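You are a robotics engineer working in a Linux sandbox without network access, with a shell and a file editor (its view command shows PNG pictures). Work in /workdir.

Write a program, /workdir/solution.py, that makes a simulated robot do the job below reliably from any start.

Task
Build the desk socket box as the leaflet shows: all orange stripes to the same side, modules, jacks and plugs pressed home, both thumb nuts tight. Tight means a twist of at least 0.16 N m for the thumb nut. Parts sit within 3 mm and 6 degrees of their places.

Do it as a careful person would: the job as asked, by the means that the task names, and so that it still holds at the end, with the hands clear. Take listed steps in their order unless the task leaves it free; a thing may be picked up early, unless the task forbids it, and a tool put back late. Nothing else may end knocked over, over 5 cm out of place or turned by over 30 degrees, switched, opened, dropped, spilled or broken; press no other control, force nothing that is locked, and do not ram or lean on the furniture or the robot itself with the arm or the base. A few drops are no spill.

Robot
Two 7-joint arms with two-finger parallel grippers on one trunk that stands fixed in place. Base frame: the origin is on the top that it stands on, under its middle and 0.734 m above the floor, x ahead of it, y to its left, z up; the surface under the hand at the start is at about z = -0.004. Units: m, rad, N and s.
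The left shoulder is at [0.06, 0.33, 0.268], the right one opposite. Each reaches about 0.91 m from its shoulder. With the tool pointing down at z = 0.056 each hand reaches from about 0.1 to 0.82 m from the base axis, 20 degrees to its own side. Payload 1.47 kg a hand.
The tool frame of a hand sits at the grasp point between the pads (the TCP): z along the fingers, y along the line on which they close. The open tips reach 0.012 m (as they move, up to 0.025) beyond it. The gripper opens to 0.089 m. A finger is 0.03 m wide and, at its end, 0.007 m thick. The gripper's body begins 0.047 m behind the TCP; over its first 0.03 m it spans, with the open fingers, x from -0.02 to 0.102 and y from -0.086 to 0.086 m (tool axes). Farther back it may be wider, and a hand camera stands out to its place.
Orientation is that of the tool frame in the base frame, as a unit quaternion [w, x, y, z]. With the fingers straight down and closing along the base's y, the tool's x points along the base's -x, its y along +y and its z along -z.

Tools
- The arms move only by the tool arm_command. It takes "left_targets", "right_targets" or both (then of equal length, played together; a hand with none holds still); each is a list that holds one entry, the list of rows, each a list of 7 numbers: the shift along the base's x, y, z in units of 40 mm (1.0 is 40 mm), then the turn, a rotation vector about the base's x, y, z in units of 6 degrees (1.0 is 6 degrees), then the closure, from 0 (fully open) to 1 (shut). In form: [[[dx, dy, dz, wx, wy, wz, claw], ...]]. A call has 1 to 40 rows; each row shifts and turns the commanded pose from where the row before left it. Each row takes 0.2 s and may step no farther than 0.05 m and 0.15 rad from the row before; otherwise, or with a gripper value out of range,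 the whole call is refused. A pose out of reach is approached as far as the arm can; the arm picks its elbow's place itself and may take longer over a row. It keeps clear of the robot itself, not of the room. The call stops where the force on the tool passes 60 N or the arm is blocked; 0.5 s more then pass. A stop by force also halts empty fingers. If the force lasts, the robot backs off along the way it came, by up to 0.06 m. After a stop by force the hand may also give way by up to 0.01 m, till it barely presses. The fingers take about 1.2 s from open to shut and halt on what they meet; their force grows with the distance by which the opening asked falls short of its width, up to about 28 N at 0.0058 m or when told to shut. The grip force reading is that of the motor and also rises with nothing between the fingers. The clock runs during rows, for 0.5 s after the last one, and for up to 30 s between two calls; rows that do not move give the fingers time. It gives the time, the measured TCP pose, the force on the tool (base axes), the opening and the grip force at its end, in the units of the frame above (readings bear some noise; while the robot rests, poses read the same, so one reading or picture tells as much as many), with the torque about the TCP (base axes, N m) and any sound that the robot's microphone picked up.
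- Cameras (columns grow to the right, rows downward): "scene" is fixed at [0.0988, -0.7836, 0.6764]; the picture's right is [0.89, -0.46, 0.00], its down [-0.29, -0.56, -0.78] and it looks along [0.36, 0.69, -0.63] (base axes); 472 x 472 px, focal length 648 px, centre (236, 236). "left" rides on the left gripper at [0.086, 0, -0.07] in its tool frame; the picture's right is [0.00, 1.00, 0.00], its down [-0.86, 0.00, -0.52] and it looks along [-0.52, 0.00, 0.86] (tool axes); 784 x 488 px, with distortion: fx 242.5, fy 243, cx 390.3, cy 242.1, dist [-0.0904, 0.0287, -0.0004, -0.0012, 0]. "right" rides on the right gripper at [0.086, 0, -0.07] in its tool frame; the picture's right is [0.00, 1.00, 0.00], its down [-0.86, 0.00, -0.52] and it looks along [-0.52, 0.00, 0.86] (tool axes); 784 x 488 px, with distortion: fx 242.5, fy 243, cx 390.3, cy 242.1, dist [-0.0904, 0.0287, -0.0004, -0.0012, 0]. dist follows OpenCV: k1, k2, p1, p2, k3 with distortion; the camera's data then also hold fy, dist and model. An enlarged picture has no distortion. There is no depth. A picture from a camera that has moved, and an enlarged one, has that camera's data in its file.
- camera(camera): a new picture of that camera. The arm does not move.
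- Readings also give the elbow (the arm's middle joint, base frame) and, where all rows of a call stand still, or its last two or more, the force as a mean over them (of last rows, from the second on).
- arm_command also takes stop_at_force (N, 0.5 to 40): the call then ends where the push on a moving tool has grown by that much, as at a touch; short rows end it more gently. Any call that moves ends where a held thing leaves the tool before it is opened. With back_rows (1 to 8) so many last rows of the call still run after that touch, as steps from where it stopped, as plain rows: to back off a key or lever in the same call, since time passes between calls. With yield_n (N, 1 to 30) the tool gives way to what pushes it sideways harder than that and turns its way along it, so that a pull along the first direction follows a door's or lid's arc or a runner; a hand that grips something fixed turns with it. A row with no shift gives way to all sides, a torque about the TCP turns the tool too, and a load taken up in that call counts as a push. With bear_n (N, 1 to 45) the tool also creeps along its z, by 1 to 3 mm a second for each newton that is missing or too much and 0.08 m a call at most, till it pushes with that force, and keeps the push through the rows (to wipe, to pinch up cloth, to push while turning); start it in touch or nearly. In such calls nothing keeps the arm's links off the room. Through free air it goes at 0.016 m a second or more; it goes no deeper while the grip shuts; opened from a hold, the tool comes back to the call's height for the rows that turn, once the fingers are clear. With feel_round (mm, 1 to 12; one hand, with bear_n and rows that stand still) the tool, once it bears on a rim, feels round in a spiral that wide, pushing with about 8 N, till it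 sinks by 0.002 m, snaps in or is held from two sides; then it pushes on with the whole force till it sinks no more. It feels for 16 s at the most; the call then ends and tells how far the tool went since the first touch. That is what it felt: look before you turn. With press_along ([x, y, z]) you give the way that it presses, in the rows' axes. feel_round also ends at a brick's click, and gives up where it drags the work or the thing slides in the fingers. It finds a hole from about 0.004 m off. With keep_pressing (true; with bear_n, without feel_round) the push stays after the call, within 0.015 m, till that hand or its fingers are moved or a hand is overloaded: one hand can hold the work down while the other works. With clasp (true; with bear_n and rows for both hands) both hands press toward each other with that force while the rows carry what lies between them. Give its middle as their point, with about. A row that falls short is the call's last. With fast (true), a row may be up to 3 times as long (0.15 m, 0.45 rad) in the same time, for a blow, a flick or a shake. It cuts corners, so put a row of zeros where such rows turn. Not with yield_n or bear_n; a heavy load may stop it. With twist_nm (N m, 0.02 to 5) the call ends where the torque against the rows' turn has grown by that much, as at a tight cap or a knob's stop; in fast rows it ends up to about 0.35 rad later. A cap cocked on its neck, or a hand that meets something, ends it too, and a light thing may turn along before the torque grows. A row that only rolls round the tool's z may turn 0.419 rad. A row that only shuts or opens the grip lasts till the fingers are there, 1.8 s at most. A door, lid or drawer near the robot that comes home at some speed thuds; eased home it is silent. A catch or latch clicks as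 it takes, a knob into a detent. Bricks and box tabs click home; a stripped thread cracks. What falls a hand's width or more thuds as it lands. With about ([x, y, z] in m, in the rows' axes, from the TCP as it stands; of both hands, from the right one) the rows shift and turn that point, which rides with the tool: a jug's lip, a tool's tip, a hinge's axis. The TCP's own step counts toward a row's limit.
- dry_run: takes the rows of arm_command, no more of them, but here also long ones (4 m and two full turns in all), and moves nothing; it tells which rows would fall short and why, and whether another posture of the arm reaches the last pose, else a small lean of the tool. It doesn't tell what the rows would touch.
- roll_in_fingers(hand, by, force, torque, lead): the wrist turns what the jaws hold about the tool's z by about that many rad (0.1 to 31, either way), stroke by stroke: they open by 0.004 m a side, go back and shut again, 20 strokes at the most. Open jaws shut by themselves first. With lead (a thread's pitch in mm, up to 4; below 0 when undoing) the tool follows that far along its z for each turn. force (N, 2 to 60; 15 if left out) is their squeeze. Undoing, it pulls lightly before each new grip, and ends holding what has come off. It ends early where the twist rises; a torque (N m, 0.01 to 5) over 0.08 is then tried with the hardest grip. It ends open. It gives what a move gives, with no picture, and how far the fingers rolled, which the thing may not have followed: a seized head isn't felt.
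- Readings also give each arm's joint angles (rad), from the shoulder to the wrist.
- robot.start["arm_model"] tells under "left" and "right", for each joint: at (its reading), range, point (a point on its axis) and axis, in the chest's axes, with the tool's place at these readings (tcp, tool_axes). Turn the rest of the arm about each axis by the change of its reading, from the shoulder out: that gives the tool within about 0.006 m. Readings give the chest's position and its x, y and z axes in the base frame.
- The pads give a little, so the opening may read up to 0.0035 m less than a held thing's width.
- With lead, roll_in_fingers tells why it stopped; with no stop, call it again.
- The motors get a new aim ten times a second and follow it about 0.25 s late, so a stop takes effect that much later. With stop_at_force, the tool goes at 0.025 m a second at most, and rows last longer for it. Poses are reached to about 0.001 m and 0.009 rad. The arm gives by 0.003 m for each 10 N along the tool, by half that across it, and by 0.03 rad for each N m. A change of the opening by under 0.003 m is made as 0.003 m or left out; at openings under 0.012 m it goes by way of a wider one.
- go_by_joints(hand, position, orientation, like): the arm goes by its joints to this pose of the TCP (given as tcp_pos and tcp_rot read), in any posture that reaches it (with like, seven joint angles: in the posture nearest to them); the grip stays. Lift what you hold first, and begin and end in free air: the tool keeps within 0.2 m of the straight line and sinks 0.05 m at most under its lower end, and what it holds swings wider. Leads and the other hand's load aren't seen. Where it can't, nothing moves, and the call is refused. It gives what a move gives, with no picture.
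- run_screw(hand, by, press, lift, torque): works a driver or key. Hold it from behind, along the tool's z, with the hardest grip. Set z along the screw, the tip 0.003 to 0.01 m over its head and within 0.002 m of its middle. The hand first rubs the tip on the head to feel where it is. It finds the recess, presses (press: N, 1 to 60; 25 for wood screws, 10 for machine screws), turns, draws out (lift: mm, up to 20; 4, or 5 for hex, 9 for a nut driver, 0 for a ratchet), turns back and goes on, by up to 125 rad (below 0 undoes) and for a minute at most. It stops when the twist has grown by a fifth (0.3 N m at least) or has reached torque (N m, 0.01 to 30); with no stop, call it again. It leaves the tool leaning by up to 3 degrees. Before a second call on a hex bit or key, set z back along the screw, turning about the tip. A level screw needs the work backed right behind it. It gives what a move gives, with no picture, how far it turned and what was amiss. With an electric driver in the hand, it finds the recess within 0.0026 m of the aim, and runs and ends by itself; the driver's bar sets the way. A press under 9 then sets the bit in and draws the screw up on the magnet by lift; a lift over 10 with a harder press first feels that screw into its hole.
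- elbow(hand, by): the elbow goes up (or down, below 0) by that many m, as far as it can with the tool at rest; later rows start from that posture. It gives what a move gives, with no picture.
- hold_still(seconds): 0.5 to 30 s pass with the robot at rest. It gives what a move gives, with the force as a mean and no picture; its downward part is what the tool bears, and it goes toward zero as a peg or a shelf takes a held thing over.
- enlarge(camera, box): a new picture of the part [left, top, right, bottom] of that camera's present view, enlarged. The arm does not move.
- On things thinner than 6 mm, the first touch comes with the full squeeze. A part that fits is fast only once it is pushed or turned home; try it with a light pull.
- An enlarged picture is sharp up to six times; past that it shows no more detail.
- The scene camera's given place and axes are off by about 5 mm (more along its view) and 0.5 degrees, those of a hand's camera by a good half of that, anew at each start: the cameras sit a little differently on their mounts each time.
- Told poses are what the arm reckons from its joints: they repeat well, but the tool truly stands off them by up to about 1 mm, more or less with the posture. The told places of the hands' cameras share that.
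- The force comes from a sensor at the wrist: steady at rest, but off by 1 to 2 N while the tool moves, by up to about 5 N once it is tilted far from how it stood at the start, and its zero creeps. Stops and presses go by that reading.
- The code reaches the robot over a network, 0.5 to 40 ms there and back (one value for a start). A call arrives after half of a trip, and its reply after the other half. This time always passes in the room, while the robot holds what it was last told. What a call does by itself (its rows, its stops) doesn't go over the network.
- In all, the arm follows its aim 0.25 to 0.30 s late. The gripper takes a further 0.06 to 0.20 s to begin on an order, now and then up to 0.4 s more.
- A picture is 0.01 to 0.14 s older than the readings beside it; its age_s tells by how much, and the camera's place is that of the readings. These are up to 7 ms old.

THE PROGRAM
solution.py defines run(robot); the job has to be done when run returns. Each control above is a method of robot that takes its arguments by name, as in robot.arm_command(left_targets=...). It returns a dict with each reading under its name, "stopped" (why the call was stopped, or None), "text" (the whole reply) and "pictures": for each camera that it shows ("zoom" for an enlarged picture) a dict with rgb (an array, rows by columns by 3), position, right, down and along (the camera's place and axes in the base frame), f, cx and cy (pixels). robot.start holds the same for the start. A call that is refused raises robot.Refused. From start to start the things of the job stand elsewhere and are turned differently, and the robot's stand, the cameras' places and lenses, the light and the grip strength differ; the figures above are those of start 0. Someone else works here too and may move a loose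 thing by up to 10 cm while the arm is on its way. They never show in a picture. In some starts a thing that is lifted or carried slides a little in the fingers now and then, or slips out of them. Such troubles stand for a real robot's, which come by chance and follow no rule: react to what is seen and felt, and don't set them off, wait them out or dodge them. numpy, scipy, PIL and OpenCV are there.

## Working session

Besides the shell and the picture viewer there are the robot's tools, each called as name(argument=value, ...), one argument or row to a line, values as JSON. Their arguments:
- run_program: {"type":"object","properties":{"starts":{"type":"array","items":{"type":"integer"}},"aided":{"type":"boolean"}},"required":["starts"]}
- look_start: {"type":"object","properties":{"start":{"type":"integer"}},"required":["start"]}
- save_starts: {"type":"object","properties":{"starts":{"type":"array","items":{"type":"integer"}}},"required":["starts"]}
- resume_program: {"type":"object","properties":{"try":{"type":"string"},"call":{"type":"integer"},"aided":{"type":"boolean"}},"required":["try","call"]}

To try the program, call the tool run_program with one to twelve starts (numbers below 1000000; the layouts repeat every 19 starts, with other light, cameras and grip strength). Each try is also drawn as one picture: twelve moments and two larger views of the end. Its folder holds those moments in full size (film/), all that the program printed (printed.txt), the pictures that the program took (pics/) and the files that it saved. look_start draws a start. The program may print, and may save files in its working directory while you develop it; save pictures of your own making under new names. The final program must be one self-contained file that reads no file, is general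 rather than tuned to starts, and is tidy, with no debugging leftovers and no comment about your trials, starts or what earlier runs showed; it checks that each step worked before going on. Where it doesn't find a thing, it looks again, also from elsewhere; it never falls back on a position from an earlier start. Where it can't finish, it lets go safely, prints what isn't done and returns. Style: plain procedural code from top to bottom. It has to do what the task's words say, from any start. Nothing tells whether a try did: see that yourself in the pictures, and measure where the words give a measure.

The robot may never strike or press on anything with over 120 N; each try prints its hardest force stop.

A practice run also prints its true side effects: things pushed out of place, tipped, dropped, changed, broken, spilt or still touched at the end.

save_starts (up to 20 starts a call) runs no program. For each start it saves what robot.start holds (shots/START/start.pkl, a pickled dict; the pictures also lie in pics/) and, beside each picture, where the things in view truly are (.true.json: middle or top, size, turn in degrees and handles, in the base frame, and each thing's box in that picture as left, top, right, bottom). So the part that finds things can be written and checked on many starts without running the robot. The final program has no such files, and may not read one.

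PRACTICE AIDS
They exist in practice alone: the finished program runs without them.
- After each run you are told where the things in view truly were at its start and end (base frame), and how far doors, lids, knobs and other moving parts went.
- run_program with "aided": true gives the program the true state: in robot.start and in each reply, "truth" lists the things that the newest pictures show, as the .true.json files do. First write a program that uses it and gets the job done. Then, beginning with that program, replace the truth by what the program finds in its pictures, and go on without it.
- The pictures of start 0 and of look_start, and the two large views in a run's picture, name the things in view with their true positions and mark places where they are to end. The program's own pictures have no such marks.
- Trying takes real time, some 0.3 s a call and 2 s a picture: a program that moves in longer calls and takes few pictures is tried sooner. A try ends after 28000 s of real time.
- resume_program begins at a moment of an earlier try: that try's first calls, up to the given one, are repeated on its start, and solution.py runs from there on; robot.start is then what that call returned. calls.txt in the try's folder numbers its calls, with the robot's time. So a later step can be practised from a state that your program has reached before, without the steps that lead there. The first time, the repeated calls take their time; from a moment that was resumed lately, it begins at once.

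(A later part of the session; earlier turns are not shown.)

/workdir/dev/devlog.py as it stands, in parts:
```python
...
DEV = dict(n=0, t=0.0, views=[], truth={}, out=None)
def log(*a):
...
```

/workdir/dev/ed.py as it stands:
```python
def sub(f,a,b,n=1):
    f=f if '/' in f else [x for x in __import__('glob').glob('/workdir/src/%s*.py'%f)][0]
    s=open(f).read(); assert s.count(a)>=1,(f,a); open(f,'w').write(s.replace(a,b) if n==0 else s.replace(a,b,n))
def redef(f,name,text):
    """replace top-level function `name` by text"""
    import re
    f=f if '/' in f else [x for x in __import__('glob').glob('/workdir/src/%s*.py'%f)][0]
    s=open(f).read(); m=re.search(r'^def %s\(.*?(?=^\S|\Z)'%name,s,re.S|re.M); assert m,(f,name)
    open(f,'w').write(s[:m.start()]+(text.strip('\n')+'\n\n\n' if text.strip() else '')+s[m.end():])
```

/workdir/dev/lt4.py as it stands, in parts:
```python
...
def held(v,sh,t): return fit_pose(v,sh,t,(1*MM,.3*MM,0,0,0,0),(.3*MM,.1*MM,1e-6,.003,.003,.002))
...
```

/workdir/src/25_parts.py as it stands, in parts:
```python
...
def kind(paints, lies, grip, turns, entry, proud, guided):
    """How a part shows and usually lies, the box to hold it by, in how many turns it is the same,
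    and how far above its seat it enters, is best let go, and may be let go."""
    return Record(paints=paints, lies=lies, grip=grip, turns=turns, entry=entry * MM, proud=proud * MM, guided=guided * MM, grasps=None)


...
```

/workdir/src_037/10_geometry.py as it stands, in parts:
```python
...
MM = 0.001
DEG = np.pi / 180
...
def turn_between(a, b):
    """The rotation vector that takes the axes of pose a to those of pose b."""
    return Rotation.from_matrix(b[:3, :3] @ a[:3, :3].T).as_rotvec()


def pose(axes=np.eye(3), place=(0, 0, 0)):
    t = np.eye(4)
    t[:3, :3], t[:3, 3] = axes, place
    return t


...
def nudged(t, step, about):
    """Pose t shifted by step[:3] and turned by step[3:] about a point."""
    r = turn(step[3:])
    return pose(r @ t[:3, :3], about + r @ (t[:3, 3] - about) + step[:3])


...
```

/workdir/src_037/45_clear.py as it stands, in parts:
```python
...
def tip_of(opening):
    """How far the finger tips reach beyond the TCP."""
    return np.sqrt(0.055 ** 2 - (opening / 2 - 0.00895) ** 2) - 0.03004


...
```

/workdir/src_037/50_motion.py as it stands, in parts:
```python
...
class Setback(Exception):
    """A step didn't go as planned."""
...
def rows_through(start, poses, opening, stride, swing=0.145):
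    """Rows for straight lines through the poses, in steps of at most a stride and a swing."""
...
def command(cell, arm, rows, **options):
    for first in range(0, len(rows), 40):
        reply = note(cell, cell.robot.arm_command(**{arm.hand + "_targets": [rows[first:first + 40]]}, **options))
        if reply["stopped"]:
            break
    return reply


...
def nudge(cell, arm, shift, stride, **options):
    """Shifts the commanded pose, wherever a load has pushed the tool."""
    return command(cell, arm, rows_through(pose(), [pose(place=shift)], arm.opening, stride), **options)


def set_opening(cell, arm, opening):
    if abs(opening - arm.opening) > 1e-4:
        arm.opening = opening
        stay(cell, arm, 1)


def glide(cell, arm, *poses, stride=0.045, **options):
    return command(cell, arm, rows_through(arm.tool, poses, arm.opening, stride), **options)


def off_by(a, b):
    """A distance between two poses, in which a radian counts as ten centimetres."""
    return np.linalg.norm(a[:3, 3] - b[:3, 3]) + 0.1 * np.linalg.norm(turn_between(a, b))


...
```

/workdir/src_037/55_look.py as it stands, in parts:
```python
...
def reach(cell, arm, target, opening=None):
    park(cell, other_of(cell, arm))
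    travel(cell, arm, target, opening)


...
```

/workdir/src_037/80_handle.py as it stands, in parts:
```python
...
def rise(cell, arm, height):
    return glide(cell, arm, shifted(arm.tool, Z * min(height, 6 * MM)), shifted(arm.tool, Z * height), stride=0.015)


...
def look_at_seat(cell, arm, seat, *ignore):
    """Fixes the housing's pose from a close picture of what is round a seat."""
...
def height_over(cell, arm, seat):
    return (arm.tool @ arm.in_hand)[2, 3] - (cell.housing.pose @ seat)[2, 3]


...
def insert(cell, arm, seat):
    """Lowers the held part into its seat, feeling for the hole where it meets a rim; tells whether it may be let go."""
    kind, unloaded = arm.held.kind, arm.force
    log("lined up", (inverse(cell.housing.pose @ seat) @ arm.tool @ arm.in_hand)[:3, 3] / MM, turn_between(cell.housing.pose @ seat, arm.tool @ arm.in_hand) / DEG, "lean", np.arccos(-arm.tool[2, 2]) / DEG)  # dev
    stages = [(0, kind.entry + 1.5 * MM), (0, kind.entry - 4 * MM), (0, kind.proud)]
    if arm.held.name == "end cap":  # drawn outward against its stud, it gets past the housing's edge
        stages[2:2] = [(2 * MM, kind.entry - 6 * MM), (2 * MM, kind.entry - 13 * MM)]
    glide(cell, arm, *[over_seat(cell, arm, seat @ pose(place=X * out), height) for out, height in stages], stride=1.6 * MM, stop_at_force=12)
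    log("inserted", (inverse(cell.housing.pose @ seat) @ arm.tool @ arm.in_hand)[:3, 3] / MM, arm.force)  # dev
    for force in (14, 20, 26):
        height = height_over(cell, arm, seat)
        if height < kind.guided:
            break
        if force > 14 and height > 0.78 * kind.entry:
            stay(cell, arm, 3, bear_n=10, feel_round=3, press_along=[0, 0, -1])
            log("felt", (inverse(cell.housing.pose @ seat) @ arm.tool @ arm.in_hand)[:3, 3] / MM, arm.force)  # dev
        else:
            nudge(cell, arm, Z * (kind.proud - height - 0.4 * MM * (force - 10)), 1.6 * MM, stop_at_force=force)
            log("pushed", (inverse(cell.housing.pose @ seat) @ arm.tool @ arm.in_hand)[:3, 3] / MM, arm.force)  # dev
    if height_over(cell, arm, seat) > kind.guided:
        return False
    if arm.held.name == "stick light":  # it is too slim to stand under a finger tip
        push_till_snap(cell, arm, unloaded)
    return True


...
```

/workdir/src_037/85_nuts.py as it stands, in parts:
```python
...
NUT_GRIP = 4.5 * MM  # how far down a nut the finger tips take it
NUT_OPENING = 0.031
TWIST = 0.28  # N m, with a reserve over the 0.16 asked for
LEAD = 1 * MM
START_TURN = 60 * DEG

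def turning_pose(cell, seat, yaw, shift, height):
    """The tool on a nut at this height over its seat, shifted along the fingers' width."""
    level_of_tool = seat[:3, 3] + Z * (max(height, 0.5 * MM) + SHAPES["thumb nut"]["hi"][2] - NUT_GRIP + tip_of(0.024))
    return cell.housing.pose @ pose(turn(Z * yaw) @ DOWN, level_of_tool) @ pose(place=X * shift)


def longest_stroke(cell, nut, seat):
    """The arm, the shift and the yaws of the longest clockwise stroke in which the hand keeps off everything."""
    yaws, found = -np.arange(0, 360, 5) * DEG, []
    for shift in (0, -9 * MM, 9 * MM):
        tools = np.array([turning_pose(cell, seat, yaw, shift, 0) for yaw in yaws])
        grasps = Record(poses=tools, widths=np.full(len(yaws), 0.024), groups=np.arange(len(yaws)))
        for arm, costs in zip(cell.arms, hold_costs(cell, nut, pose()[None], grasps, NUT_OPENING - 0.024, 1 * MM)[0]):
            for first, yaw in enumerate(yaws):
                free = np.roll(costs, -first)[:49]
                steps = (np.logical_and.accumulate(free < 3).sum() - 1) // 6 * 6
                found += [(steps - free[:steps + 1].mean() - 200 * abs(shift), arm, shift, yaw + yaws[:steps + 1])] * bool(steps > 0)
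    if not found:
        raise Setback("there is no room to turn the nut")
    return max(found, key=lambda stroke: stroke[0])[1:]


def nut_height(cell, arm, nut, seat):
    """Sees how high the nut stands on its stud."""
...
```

```bash
cd /workdir && cat dev/ed.py && grep -n "thumb nut" src/25_parts.py && cat src/55_look.py && sed -n 60,130p src/25_parts.py
```

```text
def sub(f,a,b,n=1):
    f=f if '/' in f else [x for x in __import__('glob').glob('/workdir/src/%s*.py'%f)][0]
    s=open(f).read(); assert s.count(a)>=1,(f,a); open(f,'w').write(s.replace(a,b) if n==0 else s.replace(a,b,n))
def redef(f,name,text):
    """replace top-level function `name` by text"""
    import re
    f=f if '/' in f else [x for x in __import__('glob').glob('/workdir/src/%s*.py'%f)][0]
    s=open(f).read(); m=re.search(r'^def %s\(.*?(?=^\S|\Z)'%name,s,re.S|re.M); assert m,(f,name)
    open(f,'w').write(s[:m.start()]+(text.strip('\n')+'\n\n\n' if text.strip() else '')+s[m.end():])
82:    "thumb nut": nut_shape(),
102:    "thumb nut": kind(("yellow",), Z, 0, 12, 9, 5.5, 7.7),
123:    [("thumb nut", on_stud(end, FLOOR + 40)) for end in (-1, 1)],
# ---------------------------------------------------------------- the hand cameras

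def enlarged(cell, arm, box):
    picture = cell.robot.enlarge(camera=arm.hand, box=[int(round(v)) for v in box])["pictures"]["zoom"]
    tool = camera_pose(picture) @ inverse(arm.told_camera)
    view = make_view(picture, tool @ arm.camera)
    view.update(arm=arm, tool=tool, width=arm.width)
    keep(cell, arm, picture, view)  # dev
    return view


def view_of(cell, arm, points):
    """An enlarged picture that shows these points, as far as the camera sees them."""
    lens = arm.lens
    seen = apply(inverse(arm.tool @ arm.camera), points)
    seen[:, 2] = np.maximum(seen[:, 2], 0.5 * np.linalg.norm(seen[:, :2], axis=1))
    matrix = np.array([[lens["f"], 0, lens["cx"]], [0, lens["fy"], lens["cy"]], [0, 0, 1]], float)
    pixels = cv2.projectPoints(seen, np.zeros(3), np.zeros(3), matrix, np.array(lens["dist"], float))[0][:, 0]
    size = np.array(lens["rgb"].shape[1::-1])
    lo, hi = np.clip([pixels.min(0), pixels.max(0)], 0, size)
    half = size / 2 * np.clip(((hi - lo) / size).max(), 1 / 6, 0.75)
    middle = np.clip((lo + hi) / 2, half, size - half)
    return enlarged(cell, arm, [*(middle - half), *(middle + half)])


def finger_shape(opening):
    """The edges of the finger tips that a hand's own camera sees."""
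    tip, dark, edges = tip_of(opening) / MM, contrast("black", "desk"), []
    for s in (-1, 1):
        y = s * opening / 2 / MM
        edges += [edge((-11, y - 0.1 * s, tip - 1.2), (11, y - 0.1 * s, tip - 1.2), -s * Y, Z, dark, 0, True),
                  edge((-14.1, y - 0.1 * s, tip - 4), (-14.1, y - 0.1 * s, tip - 34), -s * Y, -X, dark, 0, True),
                  edge((16, y + 7 * s, tip - 5), (16, y + 7 * s, tip - 18), X, s * Y, dark, 0, True),
                  edge((15.1, y + 2.6 * s, tip - 1), (15.1, y + 6.2 * s, tip - 1), X, Z, dark, 0, True, 3)]
    return dict(edges=edge_table(edges), boxes=np.zeros((0, 2, 3)), spacing=2 * MM)


def calibrate(cell, arm):
    """Finds how the camera truly sits on the hand, from pictures of the fingers."""
    views, shapes = [], []
    for opening in (0.027, 0.058, 0.085):
        set_opening(cell, arm, opening)
        shapes.append(finger_shape(arm.width))
        tips = box_at((0, 0, tip_of(arm.width) - 0.017), (0.022, arm.width / 2 + 0.013, 0.023))
        views.append(view_of(cell, arm, apply(arm.tool, corners(*tips))))
        views[-1]["camera"] = arm.told_camera
    t, origin = np.eye(4), np.zeros(3)
    for span in ((5, 5, 5, 0, 0, 0), (2, 2, 2, 10, 10, 10)):
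        t, _ = search_pose(views[1], shapes[1], t, origin, np.array(span) * MM, 2 * MM, 4000)
    t, share = polish_pose(views, shapes, t, origin, np.array([4, 4, 4, 8, 8, 8]) * MM, np.eye(4), 2 * MM, np.array([1, 0.7, 0.5, 0.3, 0.2]) * MM)
    log("calibrated", arm.hand, t[:3, 3] / MM, turn_between(np.eye(4), t) / DEG, share)  # dev
    if share < 0.7:
        travel(cell, arm, cell.dice.choice(parking_spots(arm)))
        raise Setback("can't make out the %s fingers" % arm.hand)
    arm.camera = inverse(t) @ arm.told_camera


def new_cell(robot):
    start = robot.start
    cell = Record(robot=robot, arms=[new_arm(start, hand) for hand in ("left", "right")], desk=-0.004, heard="", reserved=[],
                  dice=np.random.default_rng(0), housing=new_thing("housing", 0.3 * MM),
                  leaflet=new_thing("leaflet", 9 * MM), stand=new_thing("stand", 2 * MM))
    cell.parts = [new_thing(name, 2.5 * MM) for step in STEPS for name, _ in step]
    cell.things = [cell.housing, cell.leaflet, cell.stand, *cell.parts]
    note(cell, start)
    for arm in cell.arms:
        arm.lens = start["pictures"][arm.hand]
        arm.camera = arm.told_camera = inverse(arm.tool) @ camera_pose(arm.lens)
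    return cell


def strain(slack, gap):
    """What it costs to come near a joint's limit or an obstacle; without end beyond them."""
    cost = 3 * np.clip(1 - slack / 0.45, 0, None) ** 2 + 3 * np.clip(1 - gap / (8 * MM), 0, None) ** 2
    return np.where((slack > 0.06) & (gap > 0), cost, np.inf)


def misgiving(arm, tools):
    """What it costs to try poses like those at which the arm has failed."""
    apart = [np.linalg.norm(tools[:, :2, 3] - t[:2, 3], axis=1) / 0.06 + np.linalg.norm(tools[:, :3, :3] - t[:3, :3], axis=(1, 2)) / 0.4
             for t in arm.failed]
    return sum(4 * np.exp(-distance ** 2) for distance in apart)


def effort(arm, q):
    return 0.15 * np.abs(q - arm.q).max(-1)


def vantages(cell, middle, distance, arms):
    """Arms and tool poses for a look at a point from above, the best first."""
    yaws, slants = np.arange(0, 360, 20) * DEG, np.array([(0, 13), (0, 30), (-25, 25), (-40, 30)]) * DEG
    axes = np.array([turn(Z * yaw) @ DOWN @ turn(Y * lean) for yaw in yaws for lean, _ in slants])
    lean, off = np.tile(slants, (len(yaws), 1)).T
    eyes = middle - distance * (np.cos(off)[:, None] * axes[:, :, 2] - np.sin(off)[:, None] * axes[:, :, 0])
    found = []
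    for arm in arms:
        boxes = obstacles(cell) + parked_solids(other_of(cell, arm))
        tools = np.array([pose(r, eye - r @ arm.camera[:3, 3]) for r, eye in zip(axes, eyes)])
        q, slack = joints_for(arm, tools)
        gap = np.minimum(hand_gaps(tools, arm.width, boxes, 0.05), arm_gaps(arm, q, boxes)) - 0.03
        cost = strain(slack, gap) + effort(arm, q) + misgiving(arm, tools) + off - lean
        found += [(c, arm, tool) for c, tool in zip(cost, tools) if np.isfinite(c)]
    return [(arm, tool) for _, arm, tool in sorted(found, key=lambda f: f[0])]


def park(cell, arm):
    """Takes an arm out of the other's way."""
    spots = parking_spots(arm)
    if np.linalg.norm(arm.tool[:3, 3] - spots[0, :3, 3]) > 0.02:
        q, slack = joints_for(arm, spots)
        travel(cell, arm, spots[np.argmin(strain(slack, 1) + effort(arm, q))])


def reach(cell, arm, target, opening=None):
    park(cell, other_of(cell, arm))
    travel(cell, arm, target, opening)


def go_and_look(cell, middle, distance):
    """Takes a camera over a point, by chance in one of the better ways, and gives its arm."""
    choices = vantages(cell, middle, distance, [arm for arm in cell.arms if not arm.held])[:6]
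    for i in np.argsort(np.arange(len(choices)) + 6 * cell.dice.random(len(choices)))[:3]:
        try:
            reach(cell, *choices[i])
            return choices[i][0]
        except Setback as setback:
            log(setback)  # dev
            continue
    raise Setback("found no place to look from")
    studs = [block((x - 3, x + 3), 3, (FLOOR, 54), "steel", 3, "grey", 0.4) for x in (-STUD, STUD)]
    return shape_of(8, block(186, 38, (0, FLOOR), "black", weight=0.7), block(148.1, 32.9, (FLOOR, DECK), "steel", 0.4, weight=0.7),
                    marking((0, -28.5), (145.1, 2.5), DECK, "orange", "steel", weight=1.5), *bays, *studs)


def leaflet_shape():
    rules = [edge((x, 0, 12), (x, 0, 265), -Y, X, np.zeros(3), 0, True, 0.5) for x in (-101, 0, 101)]
    return shape_of(20, block(211, (0, 3), (1, 302), "print"), dict(edges=rules))


SHAPES = {
    "housing": housing_shape(),
    "leaflet": leaflet_shape(),
    "stand": shape_of(6, block(95, 25, (0, 27), "wood")),
    "switch module": module_shape("white", block(9, (-9, 16), (32, 34.8), "red", 0.8, "white")),
    "white socket module": socket_shape("white"),
    "red socket module": socket_shape("red"),
    "charging module": module_shape("black", opening((0, 8), (6.25, 2.55), 32, 1, "hole", "black"), opening((0, -4), (4.3, 1.55), 32, 1, "hole", "black")),
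    "data module": outlet_shape("grey"),
    "phone module": outlet_shape("blue"),
    **{paint + " jack": jack_shape(paint) for paint in ("yellow", "green", "purple", "red")},
    "end cap": cap_shape(),
    "thumb nut": nut_shape(),
    "charger": plug_shape("white", 18, 13, 61, 0.1, (4.3, 1.55), "hole"),
    "adaptor": plug_shape("black", 20, 15, 69, 0.4, (4.8, 2), "white"),
    "stick light": light_shape(),
}


def kind(paints, lies, grip, turns, entry, proud, guided):
    """How a part shows and usually lies, the box to hold it by, in how many turns it is the same,
    and how far above its seat it enters, is best let go, and may be let go."""
    return Record(paints=paints, lies=lies, grip=grip, turns=turns, entry=entry * MM, proud=proud * MM, guided=guided * MM, grasps=None)


MODULES = {"switch module": "white", "white socket module": "white", "red socket module": "red",
           "charging module": "black", "data module": "black", "phone module": "blue"}
JACKS = ("yellow jack", "green jack", "purple jack", "red jack")
KINDS = {
    **{name: kind((paint, "orange", "black"), Z, 1, 1, 24, 6, 15) for name, paint in MODULES.items()},
    **{name: kind(name.split()[:1], X, 1, 2, 15, 6, 10) for name in JACKS},
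    "end cap": kind(("black",), Z, 0, 1, 49, -1, 1.5),
    "thumb nut": kind(("yellow",), Z, 0, 12, 9, 5.5, 7.7),
    "charger": kind(("white",), Y, 0, 2, 19, 8, 13),
    "adaptor": kind(("black",), Y, 0, 2, 19, 8, 13),
    "stick light": kind(("green",), Y, 0, 2, 10, 0, 7),
}


def in_bay(bay, x, y, z):
    """A place on a seated module, in the housing's frame."""
    return pose(place=np.array([(bay - 2.5) * PITCH + x, y, DECK - 24 + z]) * MM)


def on_stud(end, z):
    return pose(turn(Z * np.pi * (end < 0)).round(), np.array([end * STUD, 0, z]) * MM)


# the leaflet's steps: what goes where, in the frame of the housing, whose stripe is at -y like those of the modules
STEPS = [
    [(name, in_bay(bay, 0, 0, 0)) for bay, name in enumerate(MODULES)],
    [(name, in_bay(4 + i // 2, 21 * (i % 2) - 10.5, 2, 17)) for i, name in enumerate(JACKS)],
    [("end cap", on_stud(end, FLOOR)) for end in (-1, 1)],
    [("thumb nut", on_stud(end, FLOOR + 40)) for end in (-1, 1)],
    [("charger", in_bay(1, 0, 2, 13)), ("adaptor", in_bay(2, 0, 2, 13)), ("stick light", in_bay(3, 0, 8, 22))],
]


def new_thing(name, margin):
    return Record(name=name, shape=SHAPES[name], kind=KINDS.get(name), pose=None, rating=0.0, margin=margin, seated=False, home=False, seat=None,
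                  last_seen=None, setbacks=0)
```

```bash
cd /workdir && grep -n -A4 "def nut_shape" src/25_parts.py && cat > /tmp/e.py <<'EOF'
exec(open('/workdir/dev/ed.py').read())
sub('85', '''TWIST = 0.28  # N m, with a reserve over the 0.16 asked for
''', '''SNUG, TIGHT, AMPLE = 0.13, 0.2, 0.26  # N m; a nut counts as tight with a reserve over the 0.16 asked for
''')
redef('85', 'tighten', '''
def wrench(cell, arm, nut, sweep, bear):
    """Turns a snug nut on in small steps and never back, bearing down on it so that the housing stays put.
    Gives the angle turned and the greatest twist that the nut stood up to."""
    force, moment, housing, axis, greatest = arm.force, arm.moment, cell.housing.pose, nut.pose[:3, 3], 0.0
    grip_nut(cell, arm)
    poses = [nudged(arm.tool, np.r_[0, 0, 0, 0, 0, -angle], axis) for angle in np.arange(0, sweep + DEG, 3 * DEG)]
    nudge(cell, arm, -Z * bear, 2 * MM)
    for before, after in zip(poses, poses[1:]):
        command(cell, arm, rows_through(before, [after], arm.opening, 0.045))
        twist = (arm.moment - moment + np.cross(arm.tool[:3, 3] - axis, arm.force - force))[2]
        log("wrench", turn_between(poses[0], arm.tool)[2] / DEG, twist, arm.force - force, arm.width / MM, (arm.tool[:3, 3] - after[:3, 3]) / MM)  # dev
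        if SNUG - 0.03 < twist < greatest + 0.02:
            look_at_seat(cell, arm, nut.seat, nut)
        greatest = max(greatest, twist)
        if greatest > AMPLE or abs(turn_between(housing, cell.housing.pose)[2]) > 2 * DEG:
            break
    nudge(cell, arm, Z * bear, 2 * MM)
    return -turn_between(poses[0], arm.tool)[2], greatest


def tighten(cell, nut):
    """Screws a started nut down stroke by stroke till it is snug, and then wrenches it tight."""
    seat = nut.seat
    arm, shift, yaws = longest_stroke(cell, nut, seat)
    log("strokes", arm.hand, shift, yaws[[0, -1]] / DEG)  # dev
    reach(cell, arm, turning_pose(cell, seat, yaws[0], shift, 0.02), NUT_OPENING)
    height, snug, unseen, bear = 0.0, False, np.inf, 4 * MM
    for _ in range(int(12 * 2 * np.pi / np.ptp(yaws))):
        if unseen > 6 or snug:
            height, unseen = nut_height(cell, arm, nut, seat), 0.0
        angles = np.arange(0, np.ptp(yaws) + DEG, 7.5 * DEG)
        poses = [turning_pose(cell, seat, yaws[0] - angle, shift, height - LEAD * angle) for angle in angles]
        if off_by(arm.tool, poses[0]) > 1.5 * MM:
            glide(cell, arm, poses[0], stride=4 * MM, stop_at_force=6)
        if snug and height < 1.2 * MM:
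            done, twist = wrench(cell, arm, nut, min(np.ptp(yaws), 45 * DEG), bear)
            nut.home, snug = twist > TIGHT, twist > SNUG
            bear += 4 * MM * snug
        else:
            grip_nut(cell, arm)
            snug = bool(glide(cell, arm, *poses[1:], twist_nm=SNUG if height < 1.6 * MM else AMPLE)["stopped"])
            done = angles[np.argmin([off_by(arm.tool, t) for t in poses])]
            log("stroke", done / DEG, snug, height / MM, arm.force, arm.moment[2], arm.width / MM, DEV["reply"][arm.hand + "_grip_force"])  # dev
        height, unseen = height - LEAD * done, unseen + done
        set_opening(cell, arm, NUT_OPENING)
        if nut.home or bear > 13 * MM:
            break
        back = [turning_pose(cell, seat, yaws[0] - angle, shift, height) for angle in np.linspace(done, 0, int(done / 0.39) + 2)[1:]]
        command(cell, arm, rows_through(arm.tool, back, arm.opening, 0.045, 0.44), fast=True)
    log("tightened", nut.home, height / MM)  # dev
    rise(cell, arm, 0.03)
    if not nut.home:
        raise Setback("the nut isn't tight")
    look_at_seat(cell, arm, seat, nut)
''')
sub('85', '''def wrench(''', '''def grip_nut(cell, arm):
    set_opening(cell, arm, 0)
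    if abs(arm.width - NUT_WIDTH) > 3 * MM:
        raise Setback("the fingers missed the nut")


def wrench(''')
sub('85', '''NUT_OPENING = 0.031''', '''NUT_WIDTH, NUT_OPENING = 0.024, 0.031''')
sub('85', 'tip_of(0.024)', 'tip_of(NUT_WIDTH)')
sub('85', 'np.full(len(yaws), 0.024)', 'np.full(len(yaws), NUT_WIDTH)')
sub('85', 'NUT_OPENING - 0.024', 'NUT_OPENING - NUT_WIDTH')
sub('85', 'LEAD = 1 * MM\n', 'LEAD = 1 * MM / (2 * np.pi)  # for each radian\n')
sub('80', '''        if height < kind.guided:
            break
        if force > 14''', '''        if height < kind.guided or "snap" in cell.heard:
            break
        if force > 14''')
sub('80', '''    if height_over(cell, arm, seat) > kind.guided:
        return False
    if arm.held.name''', '''    if "snap" in cell.heard:
        return True
    if height_over(cell, arm, seat) > kind.guided:
        return False
    if arm.held.name''')
EOF
python3 /tmp/e.py; grep -n "LEAD" src/*.py; grep -h ">> .*heard" runs/037_*/log.txt | sed 's/.*heard/heard/' | cut -c1-80 | sort | uniq -c
```

```text
39:def nut_shape():
40-    shape = shape_of(3, disc(12.4, (5.7, 14), "brass"), disc(8, (0, 5.7), "brass", "brass", True), bore(3.4, 14, "hole", 1))
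41-    rests = ((0, 0, 0), (49, 0, 5.1), (49, 15, 5.2), (90, 0, 12), (90, 15, 12.2), (180, 0, 14))
42-    return dict(shape, rests=[pose(turn(Y * tilt * DEG) @ turn(Z * spin * DEG), Z * height * MM) for tilt, spin, height in rests])
43-
src/85_nuts.py:6:LEAD = 1 * MM / (2 * np.pi)  # for each radian
src/85_nuts.py:100:        poses = [turning_pose(cell, seat, yaws[0] - angle, shift, height - LEAD * angle) for angle in angles]
src/85_nuts.py:112:        height, unseen = height - LEAD * done, unseen + done
      2 heard: pop
    138 heard: snap
      1 heard: snap | stopped in row 10 (right hand): the force on the tool changed by a
      1 heard: snap | stopped in row 11 (left hand): the force on the tool changed by as
      6 heard: snap | stopped in row 12 (left hand): the force on the tool changed by as
      1 heard: snap | stopped in row 13 (right hand): the force on the tool changed by a
      3 heard: snap | stopped in row 14 (left hand): the force on the tool changed by as
      1 heard: snap | stopped in row 15 (left hand): the force on the tool changed by as
      1 heard: snap | stopped in row 2 (left hand): the force on the tool passed its lim
      4 heard: snap | stopped in row 3 (left hand): it sank and bears again, or is held 
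      1 heard: snap | stopped in row 3 (right hand): it sank and bears again, or is held
      1 heard: snap | stopped in row 4 (left hand): the force on the tool passed its lim
      1 heard: thud | stopped (right hand): the held thing left the tool; the commanded 
```

```bash
cd /workdir && cat src/60_find.py
```

```text
# ---------------------------------------------------------------- finding things in a picture

HUES = dict(red=(359, 17), orange=(21, 13), wood=(33, 12), yellow=(45, 14), brass=(42, 14), green=(115, 45), blue=(222, 24), purple=(272, 26))
WORK_AREA = np.array([(-0.04, -0.82), (0.76, 0.82)])
SURE = 0.5  # the least rating of a true sighting
RESTING = np.array([10 * MM, 10 * MM, 0.7 * MM, 0.7 * DEG, 0.7 * DEG, 20 * DEG])  # how free a pose on the desk is


def ramp(value, zero, one):
    return np.clip((value - zero) / (one - zero), 0, 1)


def screen_off(cell, view, *ignore):
    """Tells the view what may hide things in it."""
    arm = view["arm"]
    screens = [(view["tool"], box) for box in hand_screens(view["width"])]
    screens += [(t, box + np.array([[-1], [1]]) * 0.8 * margin * (margin > 0.02)) for t, box, margin in solids(cell, *ignore)]
    if arm.held and arm.held not in ignore:
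        screens += [(view["tool"] @ arm.in_hand, box) for box in arm.held.shape["boxes"]]
    set_screens(view, screens)


def open_desk(cell, view):
    """At a quarter of the picture's size: where it shows nothing that is known."""
    rows, columns = view["levels"][2].shape[:2]
    points = onto_level(view, 4.0 * np.stack(np.meshgrid(np.arange(columns), np.arange(rows)), -1).reshape(-1, 2), cell.desk)
    inside = ((points[:, :2] > WORK_AREA[0]) & (points[:, :2] < WORK_AREA[1])).all(1) & (room_at(points, backdrop(cell)) > 0)
    return (inside & unscreened(view, points, 2 * MM)).reshape(rows, columns)


def judge_paints(cell, view, *ignore):
    """Adds to the view, for each paint, how much each pixel looks like it, and what but the ignored may hide things."""
    screen_off(cell, view)
    small = view["levels"][2]
    plain = open_desk(cell, view) & (small.min(2) > 0.8 * small.max(2))
    hue, tint, light = cv2.split(cv2.cvtColor(view["levels"][0] / 255, cv2.COLOR_RGB2HSV))
    light = light * 255 / np.median(small.max(2)[plain] if plain.sum() > 300 else small.max(2))
    like = {paint: np.exp(-(((hue - at + 180) % 360 - 180) / width) ** 4) * ramp(tint, 0.14, 0.28) for paint, (at, width) in HUES.items()}
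    like["desk"] = like["steel"] = like["pin"] = dull = ramp(tint, 0.36, 0.2)
    like["hole"] = ramp(light, 0.85, 0.55)
    like["black"] = like["hole"] * ramp(tint * light, 0.25, 0.15)
    like["white"] = dull * ramp(light, 0.95, 1.35)
    like["grey"] = dull * ramp(light, 0.35, 0.6) * ramp(light, 1.7, 1.35)
    like["print"] = ramp(cv2.dilate(cv2.morphologyEx(light, cv2.MORPH_BLACKHAT, np.ones((9, 9))) / (light + 0.5), np.ones((45, 45))), 0.06, 0.14)
    view["like"] = np.array([like[paint] for paint in PAINT], np.float32)
    screen_off(cell, view, *ignore)


def likeness(view, paints, pixels):
    column, row = (np.minimum(np.maximum(pixels[..., i] + 0.5, 0), view["size"][i] - 1).astype(int) for i in (0, 1))
    return view["like"][paints, row, column]


def facing(view, points, normals):
    """How much of each bit of surface the camera sees; faces in the light count most."""
    return np.maximum((unit(view["camera"][:3, 3] - points) * normals).sum(-1), 0) * (0.6 + 0.4 * normals[..., 2])


def in_sight(view, shape, t):
    """The share of a shape's near side that is in the picture and unhidden, and how well its paints agree there."""
    skin = shape["skin"]
    points = apply(t, skin["points"])
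    weight = skin["areas"] * facing(view, points, skin["normals"] @ t[:3, :3].T)
    weight *= ~hidden(points, view["camera"][:3, 3], t, shape["boxes"], -0.4 * MM)
    seen = weight * visible_points(view, shape, t, points)
    if not seen.any():
        return 0.0, 0.0
    area = np.bincount(skin["paints"], seen)
    agreed = np.bincount(skin["paints"], seen * likeness(view, skin["paints"], project(view, points)))
    return seen.sum() / weight.sum(), (agreed / np.sqrt(area + 1e-12)).sum() / np.sqrt(area).sum()


def rated_fit(view, shape, guess, span, trust=0.0):
    """A shape's fitted pose and its rating from 0 to 1, by its edges and, the less it is trusted to be there, its paints."""
    t, share = fit_pose(view, shape, guess, span, np.maximum(RESTING, span))
    sight, agreement = in_sight(view, shape, t)
    return share * (trust + (1 - trust) * agreement) * min(1, sight / 0.7), t


def patches_of(view, paint):
    """The outlines of the patches of a paint, by a loose and by a strict measure."""
    masks = [(view["like"][list(PAINT).index(paint)] > least).astype(np.uint8) for least in (0.45, 0.95)]
    return [contour for mask in masks
            for contour in cv2.findContours(cv2.morphologyEx(mask, cv2.MORPH_CLOSE, np.ones((5, 5))), cv2.RETR_EXTERNAL, cv2.CHAIN_APPROX_SIMPLE)[0]]


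def long_guesses(view, paint, z, reach, side):
    """Poses of a long thing whose edge at y = side, from -reach to reach, borders a patch of this paint; with that patch."""
    for contour in patches_of(view, paint):
        ring = onto_level(view, cv2.approxPolyDP(contour, 3, True)[:, 0].astype(float), z)
        for a, b in zip(ring, np.roll(ring, -1, 0)):
            if 0.08 < np.linalg.norm(b - a) < 2.2 * reach:
                along = unit(b - a)
                axes = np.column_stack([along, np.cross(Z, along), Z])
                on_line = (ring[np.abs((ring - a) @ axes[:, 1]) < 8 * MM] - a) @ along
                for end, s in ((a + on_line.min() * along, -1), (a + on_line.max() * along, 1)):
                    if unscreened(view, end + s * 0.015 * along[None])[0]:
                        yield pose(axes, end - axes @ (s * reach, side, 0)), contour


def covered(view, shape, t, contour):
    """The share of a patch of the picture that a shape would cover."""
    patch = cv2.drawContours(np.zeros(view["size"][::-1], np.uint8), [contour], 0, 1, -1)
    pixels = np.argwhere(patch)[::1 + int(patch.sum()) // 500, ::-1].astype(float)
    return hidden(onto_level(view, pixels, t[2, 3] - 0.01), view["camera"][:3, 3], t, shape["boxes"], 3 * MM).mean()


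def find_long(cell, view, thing):
    """Looks for the housing, the stand or the leaflet, which faces the robot from behind the work."""
    paint, height, reach, side, lean = dict(housing=("orange", DECK * MM, 0.145, -0.029, 0), stand=("wood", 0.027, 0.095, -0.025, 0),
                                            leaflet=("white", 0.002, 0.211, 0, LEAFLET_LEAN))[thing.name]
    screen_off(cell, view, thing)
    lift = 1 * MM if cell.housing.rating == 1 else 12 * MM
    span, sigma = (10 * MM, 10 * MM, lift, 0, 0, 2.5 * DEG), (0.02, 0.02, lift, 0.003, 0.003, 0.1)
    best, shape = (0.0, None), assembly(cell) if thing is cell.housing else thing.shape
    for guess, contour in long_guesses(view, paint, cell.desk + height, reach, side):
        guess = shifted(guess, -Z * height) @ pose(turn(-X * lean))
        if in_sight(view, shape, guess)[1] > 0.4 and (not lean or guess[1, 0] < -0.8 and guess[0, 3] > 0.38):
            t, share = fit_pose(view, shape, guess, span, sigma)
            sight, agreement = in_sight(view, shape, t)
            rating = share * agreement * min(1, sight / 0.4) * (agreement if lean else covered(view, shape, t, contour))
            best = max(best, (rating, t), key=lambda found: found[0])
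    log("  long", thing.name, best[0])  # dev
    if best[0] > max(0.4, thing.rating):
        thing.rating, thing.pose = best


def spots_of(cell, view, free, paint):
    """Places on the desk where the unexplained part of the picture shows a blob of this paint."""
    like = cv2.resize(view["like"][list(PAINT).index(paint)], free.shape[::-1], interpolation=cv2.INTER_AREA) * free
    middle = onto_level(view, view["size"][None] / 2, cell.desk)
    scale = view["f"] / 4 / apply(inverse(view["camera"]), middle)[0, 2]
    if paint in ("black", "white"):
        like -= cv2.morphologyEx(like, cv2.MORPH_OPEN, np.ones((2 * int(scale * 0.04) + 1,) * 2))
    blurred = cv2.GaussianBlur(like, (0, 0), scale * dict(black=7, white=7, orange=2).get(paint, 4) * MM)
    size = 2 * int(scale * 0.012) + 3
    rows, columns = np.nonzero((blurred == cv2.dilate(blurred, np.ones((size, size)))) & (blurred > 0.4))
    order = np.argsort(-blurred[rows, columns])[:12]
    return 4.0 * np.column_stack([columns, rows])[order]


def rough_poses(view, shape, rests, pixel, ground):
    """The few poses near a pixel, resting at the height of the ground, in which a shape's paints fit the picture best."""
    skin, found = shape["sketch"], []
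    spins = np.array([pose(turn(Z * yaw)) for yaw in np.arange(0, 360, 15) * DEG])
    span = 0.55 * (shape["hi"] - shape["lo"]).max()
    steps = grid((-span, -span, 0), (span, span, 0), span / 5.5)
    for rest in rests:
        height = apply(rest, shape["middle"])[2]
        spot = onto_level(view, pixel[None], ground + height)[0]
        poses = spins @ rest
        poses[:, :3, 3] = spot - poses[:, :3, :3] @ shape["middle"]
        points = spread_over(poses, skin["points"])
        weight = skin["areas"] * facing(view, points, np.einsum("nij,bj->nbi", poses[:, :3, :3], skin["normals"]))
        used = weight.any(0)
        moves = project(view, spot + steps) - project(view, spot)
        like = likeness(view, skin["paints"][used], project(view, points[:, used])[:, None] + moves[None, :, None])
        scores = np.einsum("nsb,nb->ns", like - 0.5, weight[:, used])
        best, step = scores.max(1), scores.argmax(1)
        peaks = (best >= np.roll(best, 1)) & (best > np.roll(best, -1)) | (best == best.max())
        found += [(best[n], shifted(poses[n], steps[step[n]])) for n in np.nonzero(peaks & (best > 0.15 * weight.sum(1)))[0]]
    found.sort(key=lambda guess: -guess[0])
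    return [t for score, t in found if score > 0.8 * found[0][0]][:4]


def centre_of(thing):
    return apply(thing.pose, thing.shape["middle"])


def settled(cell, shape, t):
    """Pose t, set squarely on the desk, or into the stand, if it is nearly so."""
    down = max((t[:3, :3] @ rest[2, :3] for rest in [pose(), *shape["rests"]]), key=lambda up: up[2])
    laid = nudged(t, np.r_[0, 0, 0, np.cross(down, Z)], apply(t, shape["middle"]))
    gap = bottom_of(shape, laid) - cell.desk - IN_STAND * (shape is SHAPES["stick light"] and t[2, 2] > 0.9)
    return shifted(laid, -Z * gap) if down[2] > np.cos(5 * DEG) and abs(gap) < 5 * MM else t


def odds(name, t):
    """How far a rating counts; less where the part wouldn't lie on its usual face."""
    return 1 if abs(t[2, :3] @ KINDS[name].lies) > 0.9 and t[2, 2] > -0.9 else 0.85


def spun(shape, t, quarters):
    """Pose t, turned by quarter turns about the shape's most upright axis."""
    axis = t[:3, np.argmax(np.abs(t[2, :3]))]
    return nudged(t, np.r_[0, 0, 0, axis * quarters * np.pi / 2], apply(t, shape["boxes"][0].mean(0)))


def best_tumbled(cell, view, name, t, trust=0.0):
    """The best rating and pose of a kind of part that lies about where pose t is, on any face and turned any way."""
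    shape, (x, y) = SHAPES[name], t[:2, np.argmin(np.abs(t[2, :3]))]
    pixel = project(view, apply(t, shape["middle"][None]))
    fits = []
    for yaw, rest in itertools.product(np.arctan2(y, x) + np.arange(0, 360, 30) * DEG, shape["rests"]):
        laid = pose(turn(Z * yaw), Z * cell.desk) @ rest
        middle = apply(laid, shape["middle"])
        guess = shifted(laid, onto_level(view, pixel, middle[2])[0] - middle)
        fits.append(rated_fit(view, shape, guess, (7 * MM, 7 * MM, 0, 0, 0, 15 * DEG), trust))
    return max(fits, key=lambda fit: fit[0])


def best_turned(view, names, t, trust=0.0):
    """The best rated of these kinds of part, at pose t or quarter turns from it: rating, name and pose."""
    best = 0.0, names[0], t
    for _ in range(2):
        start = best[2]
        for name, quarters in itertools.product(names, range(4)):
            rating, fitted = rated_fit(view, SHAPES[name], spun(SHAPES[name], start, quarters), (3 * MM, 3 * MM, 0, 0, 0, 4 * DEG), trust)
            if rating > best[0] * 1.03:
                best = rating, name, fitted
        if off_by(best[2], start) < 0.05:
            break
    return best


def sunk(shape, t, boxes):
    """The share of a shape's bulk that lies inside the boxes."""
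    bulk = np.vstack([grid(*box, 1.5 * shape["spacing"]) for box in shape["boxes"]])
    return (room_at(apply(t, bulk), boxes) < -2.5 * MM).mean()


def identify(cell, view, pixel, paint):
    """What lies on the desk at a pixel of this paint: rating, name and pose."""
    best, taken = (0.0, None, None), obstacles(cell)
    names = [name for name, kind in KINDS.items() if paint in kind.paints]
    for weight in (1, 0.85):
        for name in names:
            shape = SHAPES[name]
            for guess in rough_poses(view, shape, [t for t in shape["rests"] if odds(name, t) == weight], pixel, cell.desk):
                if sunk(shape, guess, taken) < 0.3:
                    rating, t = rated_fit(view, shape, guess, (5 * MM, 5 * MM, 0, 0, 0, 10 * DEG))
                    best = max(best, (rating * weight * (sunk(shape, t, taken) < 0.1), name, t), key=lambda guess: guess[0])
        if best[0] > SURE + 0.1:
            break
    for name in {part.name for part in cell.parts if part.pose is None and part.setbacks and part.name in names}:
        if 0 < best[0] < SURE + 0.1:
            rating, t = best_tumbled(cell, view, name, pose(place=apply(best[2], SHAPES[best[1]]["middle"]) - SHAPES[name]["middle"]))
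            best = max(best, (rating * (sunk(SHAPES[name], t, taken) < 0.1), name, t), key=lambda guess: guess[0])
    if best[0] > SURE - 0.15:
        rating, name, t = best_turned(view, best[1:2], best[2])
        best = max(best, (rating * odds(name, t), name, t), key=lambda guess: guess[0])
    return best


def lose(part):
    part.last_seen, part.pose, part.rating, part.seated = centre_of(part), None, 0.0, False


def find_in_seat(cell, view, part):
    """Looks whether a missing part is in the seat that it was last brought to."""
    home, span = cell.housing.pose @ part.seat, (2 * MM, 2 * MM, 2 * MM, 0, 0, 3 * DEG)
    screen_off(cell, view)
    rating = max(rated_fit(view, part.shape, shifted(home, Z * height), span)[0] for height in np.arange(0, part.kind.guided, 3 * MM))
    log("  in seat", part.name, rating)  # dev
    if rating > SURE:
        part.pose, part.rating, part.seated = home, rating, True


def find_on_top(cell, view, part):
    """Looks whether a missing part lies on the housing, on a cap or on a module."""
    paint, eye, taken = part.kind.paints[0], view["camera"][:3, 3], solids(cell)
    built = [(cell.housing.pose, box, 0) for box in assembly(cell)["boxes"]]
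    screen_off(cell, view)
    for pixel, ground in itertools.product(spots_of(cell, view, ~open_desk(cell, view), paint), cell.desk + np.array([DECK, DECK + 8]) * MM):
        point = onto_level(view, pixel[None], ground)
        known = any(hidden(2 * point - eye, eye, other.pose, other.shape["boxes"], 0)[0] for other in seated_parts(cell) if other.kind.paints[0] == paint)
        if not known and room_at(point, built)[0] < 0.01:
            for guess in rough_poses(view, part.shape, part.shape["rests"], pixel, ground):
                rating, t = rated_fit(view, part.shape, guess, (5 * MM, 5 * MM, 0, 0, 0, 10 * DEG))
                borne = room_at(apply(t, part.shape["middle"][None]) * (1, 1, 0) + Z * ground, built)[0] < 3 * MM
                log("  on top", part.name, ground, rating, borne)  # dev
                if rating > max(SURE, part.rating) and borne and sunk(part.shape, t, taken) < 0.05:
                    part.pose, part.rating = t, rating


def find_parts(cell, view):
    """Checks the loose parts that should be in the view, and puts a name to whatever else lies there."""
    for part in cell.parts:
        if part.pose is None and part.seat is not None and part is not view["arm"].held:
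            find_in_seat(cell, view, part)
        if part.pose is None and part.setbacks and part is not view["arm"].held:
            find_on_top(cell, view, part)
    loose, seen = [part for part in cell.parts if not part.seated and part is not view["arm"].held], []
    doubtful = []
    for part in loose:
        guesses = [settled(cell, part.shape, part.pose)] if part.pose is not None else []
        if part.name == "stick light" and not guesses and cell.stand.pose is not None:
            guesses = [cell.stand.pose @ pose(place=(x, 0, cell.desk + IN_STAND - cell.stand.pose[2, 3])) for x in (-0.07, 0.07)]
        for guess in guesses:
            screen_off(cell, view, part)
            if in_sight(view, part.shape, guess)[0] > 0.7:
                rating, t = rated_fit(view, part.shape, guess, (5 * MM, 5 * MM, 0, 0, 0, 8 * DEG), 0.4 * (len(guesses) == 1))
                log("  check", part.name, rating)  # dev
                if rating > SURE:
                    part.pose, part.rating = t, rating
                    seen.append(part)
                elif len(guesses) == 1:
                    doubtful += [(part, guess)] * bool(rating > 0.6 * SURE)
                    lose(part)
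    for paint in ("blue", "white", "red", "green", "purple", "yellow", "orange", "black"):
        screen_off(cell, view)
        for pixel in spots_of(cell, view, open_desk(cell, view), paint):
            screen_off(cell, view)
            waiting = [part for part in loose if paint in KINDS[part.name].paints and part not in seen]
            if waiting and unscreened(view, onto_level(view, pixel[None], cell.desk + 3 * MM))[0]:
                rating, name, t = identify(cell, view, pixel, paint)
                log("  blob", paint, pixel, name, rating)  # dev
                part = min((part for part in waiting if part.name == name), key=lambda part: part.rating, default=None)
                if part and rating > np.clip(part.rating, SURE, 0.7):
                    part.pose, part.rating = t, rating
                    seen.append(part)
    for part, guess in doubtful:
        if part.pose is None and sunk(part.shape, guess, solids(cell, cell.stand)) < 0.1:
            part.pose = guess


def take_in(cell, view):
    """Learns what it can from a picture of the desk."""
    judge_paints(cell, view)
    if any(part.name == "stick light" and part.pose is None and part is not view["arm"].held for part in cell.parts):
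        cell.stand.rating = min(cell.stand.rating, SURE)
    for thing in (cell.housing, cell.stand):
        if thing.rating < 0.6:
            find_long(cell, view, thing)
            if thing is cell.housing and thing.pose is not None:
                cell.desk = thing.pose[2, 3]
    if cell.housing.rating == 1:
        find_parts(cell, view)


def find_leaflet(cell):
    """Looks ahead from well back, where the leaflet can't be in the way, till two pictures agree on its place."""
    leaflet, found = new_thing("leaflet", 0), []
    for y in (-0.05, 0.1, -0.2, 0.2, -0.3, 0.0):
        arm = go_and_look(cell, np.array([0.52, found[-1][1, 3] if leaflet.rating else y, 0.05]), 0.48)
        view = view_of(cell, arm, corners((0.42, -0.6, 0), (0.6, 0.6, 0.1)))
        judge_paints(cell, view)
        leaflet.rating = 0.0
        find_long(cell, view, leaflet)
        take_in(cell, view)
        if leaflet.rating and any(off_by(t, leaflet.pose) < 0.02 for t in found):
            cell.leaflet.pose = leaflet.pose
            return
        found += [leaflet.pose] * bool(leaflet.rating)
    raise Setback("can't find the leaflet")


def search(cell, wanted, looks):
    """Looks over the desk, where they most likely are, till the wanted things are found."""
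    spots = grid((0.04, -0.75, 0), (0.72, 0.75, 0), 0.03) + Z * (cell.desk + 0.015)
    usual = np.exp(-(((spots[:, :2] - (0.34, -0.05)) / (0.3, 0.55)) ** 2).sum(1))
    apart = np.linalg.norm(spots[:, None] - spots, axis=2)
    unseen = np.ones(len(spots))
    for _ in range(looks):
        missing = [thing for thing in wanted if thing.pose is None]
        if not missing:
            return
        chance = usual + sum(20 * np.exp(-((spots - thing.last_seen) ** 2).sum(1) / 0.1 ** 2) for thing in missing if thing.last_seen is not None)
        chance *= room_at(spots, obstacles(cell, *cell.parts)) > 0.01
        best = np.argmax(np.exp(-(apart / 0.15) ** 4) @ (chance * unseen))
        unseen[apart[best] < 0.15] *= 0.5
        log("search", [thing.name for thing in missing], spots[best])  # dev
        try:
            arm = go_and_look(cell, spots[best], 0.36)
        except Setback:
            continue
        view = view_of(cell, arm, spots[apart[best] < 0.2])
        take_in(cell, view)
        screen_off(cell, view, *cell.parts)
        for step in corners((-0.02, -0.02, 0), (0.02, 0.02, 0))[::2]:
            unseen[unscreened(view, spots + step)] *= 0.55


def seated_parts(cell):
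    return [part for part in cell.parts if part.seated]


def move_housing(cell, t):
    cell.housing.pose = level(t)
    for part in seated_parts(cell):
        part.pose = cell.housing.pose @ part.seat


def assembly(cell, *ignore):
    """The shape of the housing with all that sits in it."""
    shapes = [(cell.housing.shape, np.eye(4))] + [(part.shape, part.seat) for part in seated_parts(cell) if part not in ignore]
    tables = [dict(shape["edges"], **{end: apply(t, shape["edges"][end]) for end in ("a", "b")},
                   **{side: shape["edges"][side] @ t[:3, :3].T for side in ("n1", "n2")}) for shape, t in shapes]
    boxes = np.vstack([np.sort(apply(t, shape["boxes"]), 1) for shape, t in shapes])
    return dict(cell.housing.shape, boxes=boxes, spacing=5 * MM, edges={key: np.concatenate([table[key] for table in tables]) for key in tables[0]})


def measure_housing(cell):
    """Fixes the housing's pose, and with it the desk's height, once two pictures of all of it agree."""
    housing, before = cell.housing, None
    span, sigma = (8 * MM, 8 * MM, 3 * MM, 0, 0, 2 * DEG), (0.02, 0.02, 0.01, 0.003, 0.003, 0.1)
    for _ in range(4):
        arm = go_and_look(cell, apply(housing.pose, Z * 0.04), 0.3)
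        view = view_of(cell, arm, apply(housing.pose, hull_points(housing.shape) * (1.3, 1, 1)))
        screen_off(cell, view, housing)
        shape = assembly(cell)
        t, share = max((fit_pose(view, shape, housing.pose @ pose(place=X * 0.012 * i), span, sigma) for i in range(-10, 11)), key=lambda fit: fit[1])
        log("housing", t[:3, 3] / MM, turn_between(np.eye(4), t) / DEG, share)  # dev
        if share > 0.6 and before is not None and off_by(t, before) < 4 * MM:
            move_housing(cell, line(t, before, 3)[1])
            cell.desk, housing.rating = housing.pose[2, 3], 1.0
            return take_in(cell, view)
        if share > 0.5:
            before = t
            move_housing(cell, t)
    lose(housing)
    raise Setback("the housing isn't where it seemed to be")
```

```bash
cd /workdir && grep -B8 -A6 "heard: pop" runs/037_*/log.txt | cut -c6-190 | grep -v picture
```

```text
037_start74/log.txt-1388.3   >> stopped in row 9 (right hand): the force on the tool changed by as much as was asked; the commanded pose now lies on the row's line, as far along as the 
037_start74/log.txt-1388.3 inserted [-0.972  0.053  8.019] [ 1.7  0.3 -1.1]
037_start74/log.txt-1390.2   >> stopped in row 7 (right hand): the force on the tool changed by as much as was asked; the commanded pose now lies on the row's line, as far along as the 
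037_start74/log.txt-1390.2 pushed [-0.887 -0.017  8.008] [ 2.5  1.7 -1.3]
037_start74/log.txt-1407.4   >> the right tool went since the first touch: [0.0006, -0.0024, -0.0009]
037_start74/log.txt-1407.4 felt [0.656 0.365 7.53 ] [-4.5  7.4  6.8]
037_start74/log.txt-1409.8   >> stopped in row 9 (right hand): the force on the tool changed by as much as was asked; the commanded pose now lies on the row's line, as far along as the 
037_start74/log.txt-1409.8 pushed [0.826 0.441 7.307] [ 0.4 -0.3  0.5]
037_start74/log.txt:1410.7   >> heard: pop
037_start74/log.txt-1411.4 load stick light 0.6234 [0.045 0.038 0.038] [ 0.023  0.092 -0.007] or 0.6694 [ 0.145  0.082 -0.18 ] 0.319
037_start74/log.txt-1411.4 seat seen 0.5744 [-1.803 -2.191  0.431] -0.4373
037_start74/log.txt-1418.0 lined up [-1.22   0.377 15.494] [ 0.071 -0.215  0.423] lean 17.5048
037_start74/log.txt-1420.5   >> heard: snap | stopped in row 10 (right hand): the force on the tool changed by as much as was asked; the commanded pose now lies on the row's line, as fa

037_start74/log.txt-1429.7 pressed [-0.7  0.4 -0.6] [-1.2  0.6 29.8] 10.1 [-4.606 -4.893 -9.   ] 6.6314
037_start74/log.txt-1431.0 pressed [-0.3  1.5 -2. ] [-2.2  2.8 34.2] 10.1 [ -5.009  -5.739 -13.5  ] 7.5584
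037_start74/log.txt-1432.3 pressed [-0.3  1.9 -2.7] [-0.8  1.8 39.5] 10.1 [ -6.312  -6.585 -18.   ] 8.9884
037_start74/log.txt-1433.7 pressed [-0.5  1.9 -5.9] [-1.2  3.5 40.9] 10.1 [ -6.915  -8.332 -22.5  ] 10.7736
037_start74/log.txt-1435.0 pressed [ -0.3   1.7 -11.1] [ 0.5  5.3 38.9] 10.1 [ -7.518  -9.228 -27.   ] 11.8538
037_start74/log.txt-1436.3 pressed [ -0.5   1.4 -15.5] [ 1.6  3.6 40. ] 10.1 [ -7.471  -9.024 -31.5  ] 11.6587
037_start74/log.txt-1437.7 pressed [ -0.4   1.4 -20. ] [-1.1  4.1 40.9] 10.1 [ -6.674  -9.371 -36.   ] 11.5005
037_start74/log.txt-1443.0 STATE placed stick light call 912
037_start74/log.txt:1444.2   >> heard: pop
037_start74/log.txt-1444.6   >> stopped in row 1 (right hand): the held thing left the tool; the commanded pose is now the measured one
037_start74/log.txt-1444.6 press touch [ 0.505 -0.183 13.912] [ 0.4 -0.2  0.3]
037_start74/log.txt-1445.9 pressed [-0.6 -0.3 -5. ] [0.8 0.  0.6] 0.0 [-0.3   -0.849 -4.5  ] 0.8722
037_start74/log.txt-1447.2 pressed [-0.4 -1.7 -9. ] [ 0.7 -0.2  0.8] 0.0 [ 0.201 -1.297 -9.   ] 0.9675
037_start74/log.txt-1448.5 pressed [  0.7  -0.4 -12. ] [ 0.9 -0.1  2. ] 0.0 [  0.451  -0.446 -13.5  ] 0.1204
037_start74/log.txt-1449.9   >> heard: snap
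```

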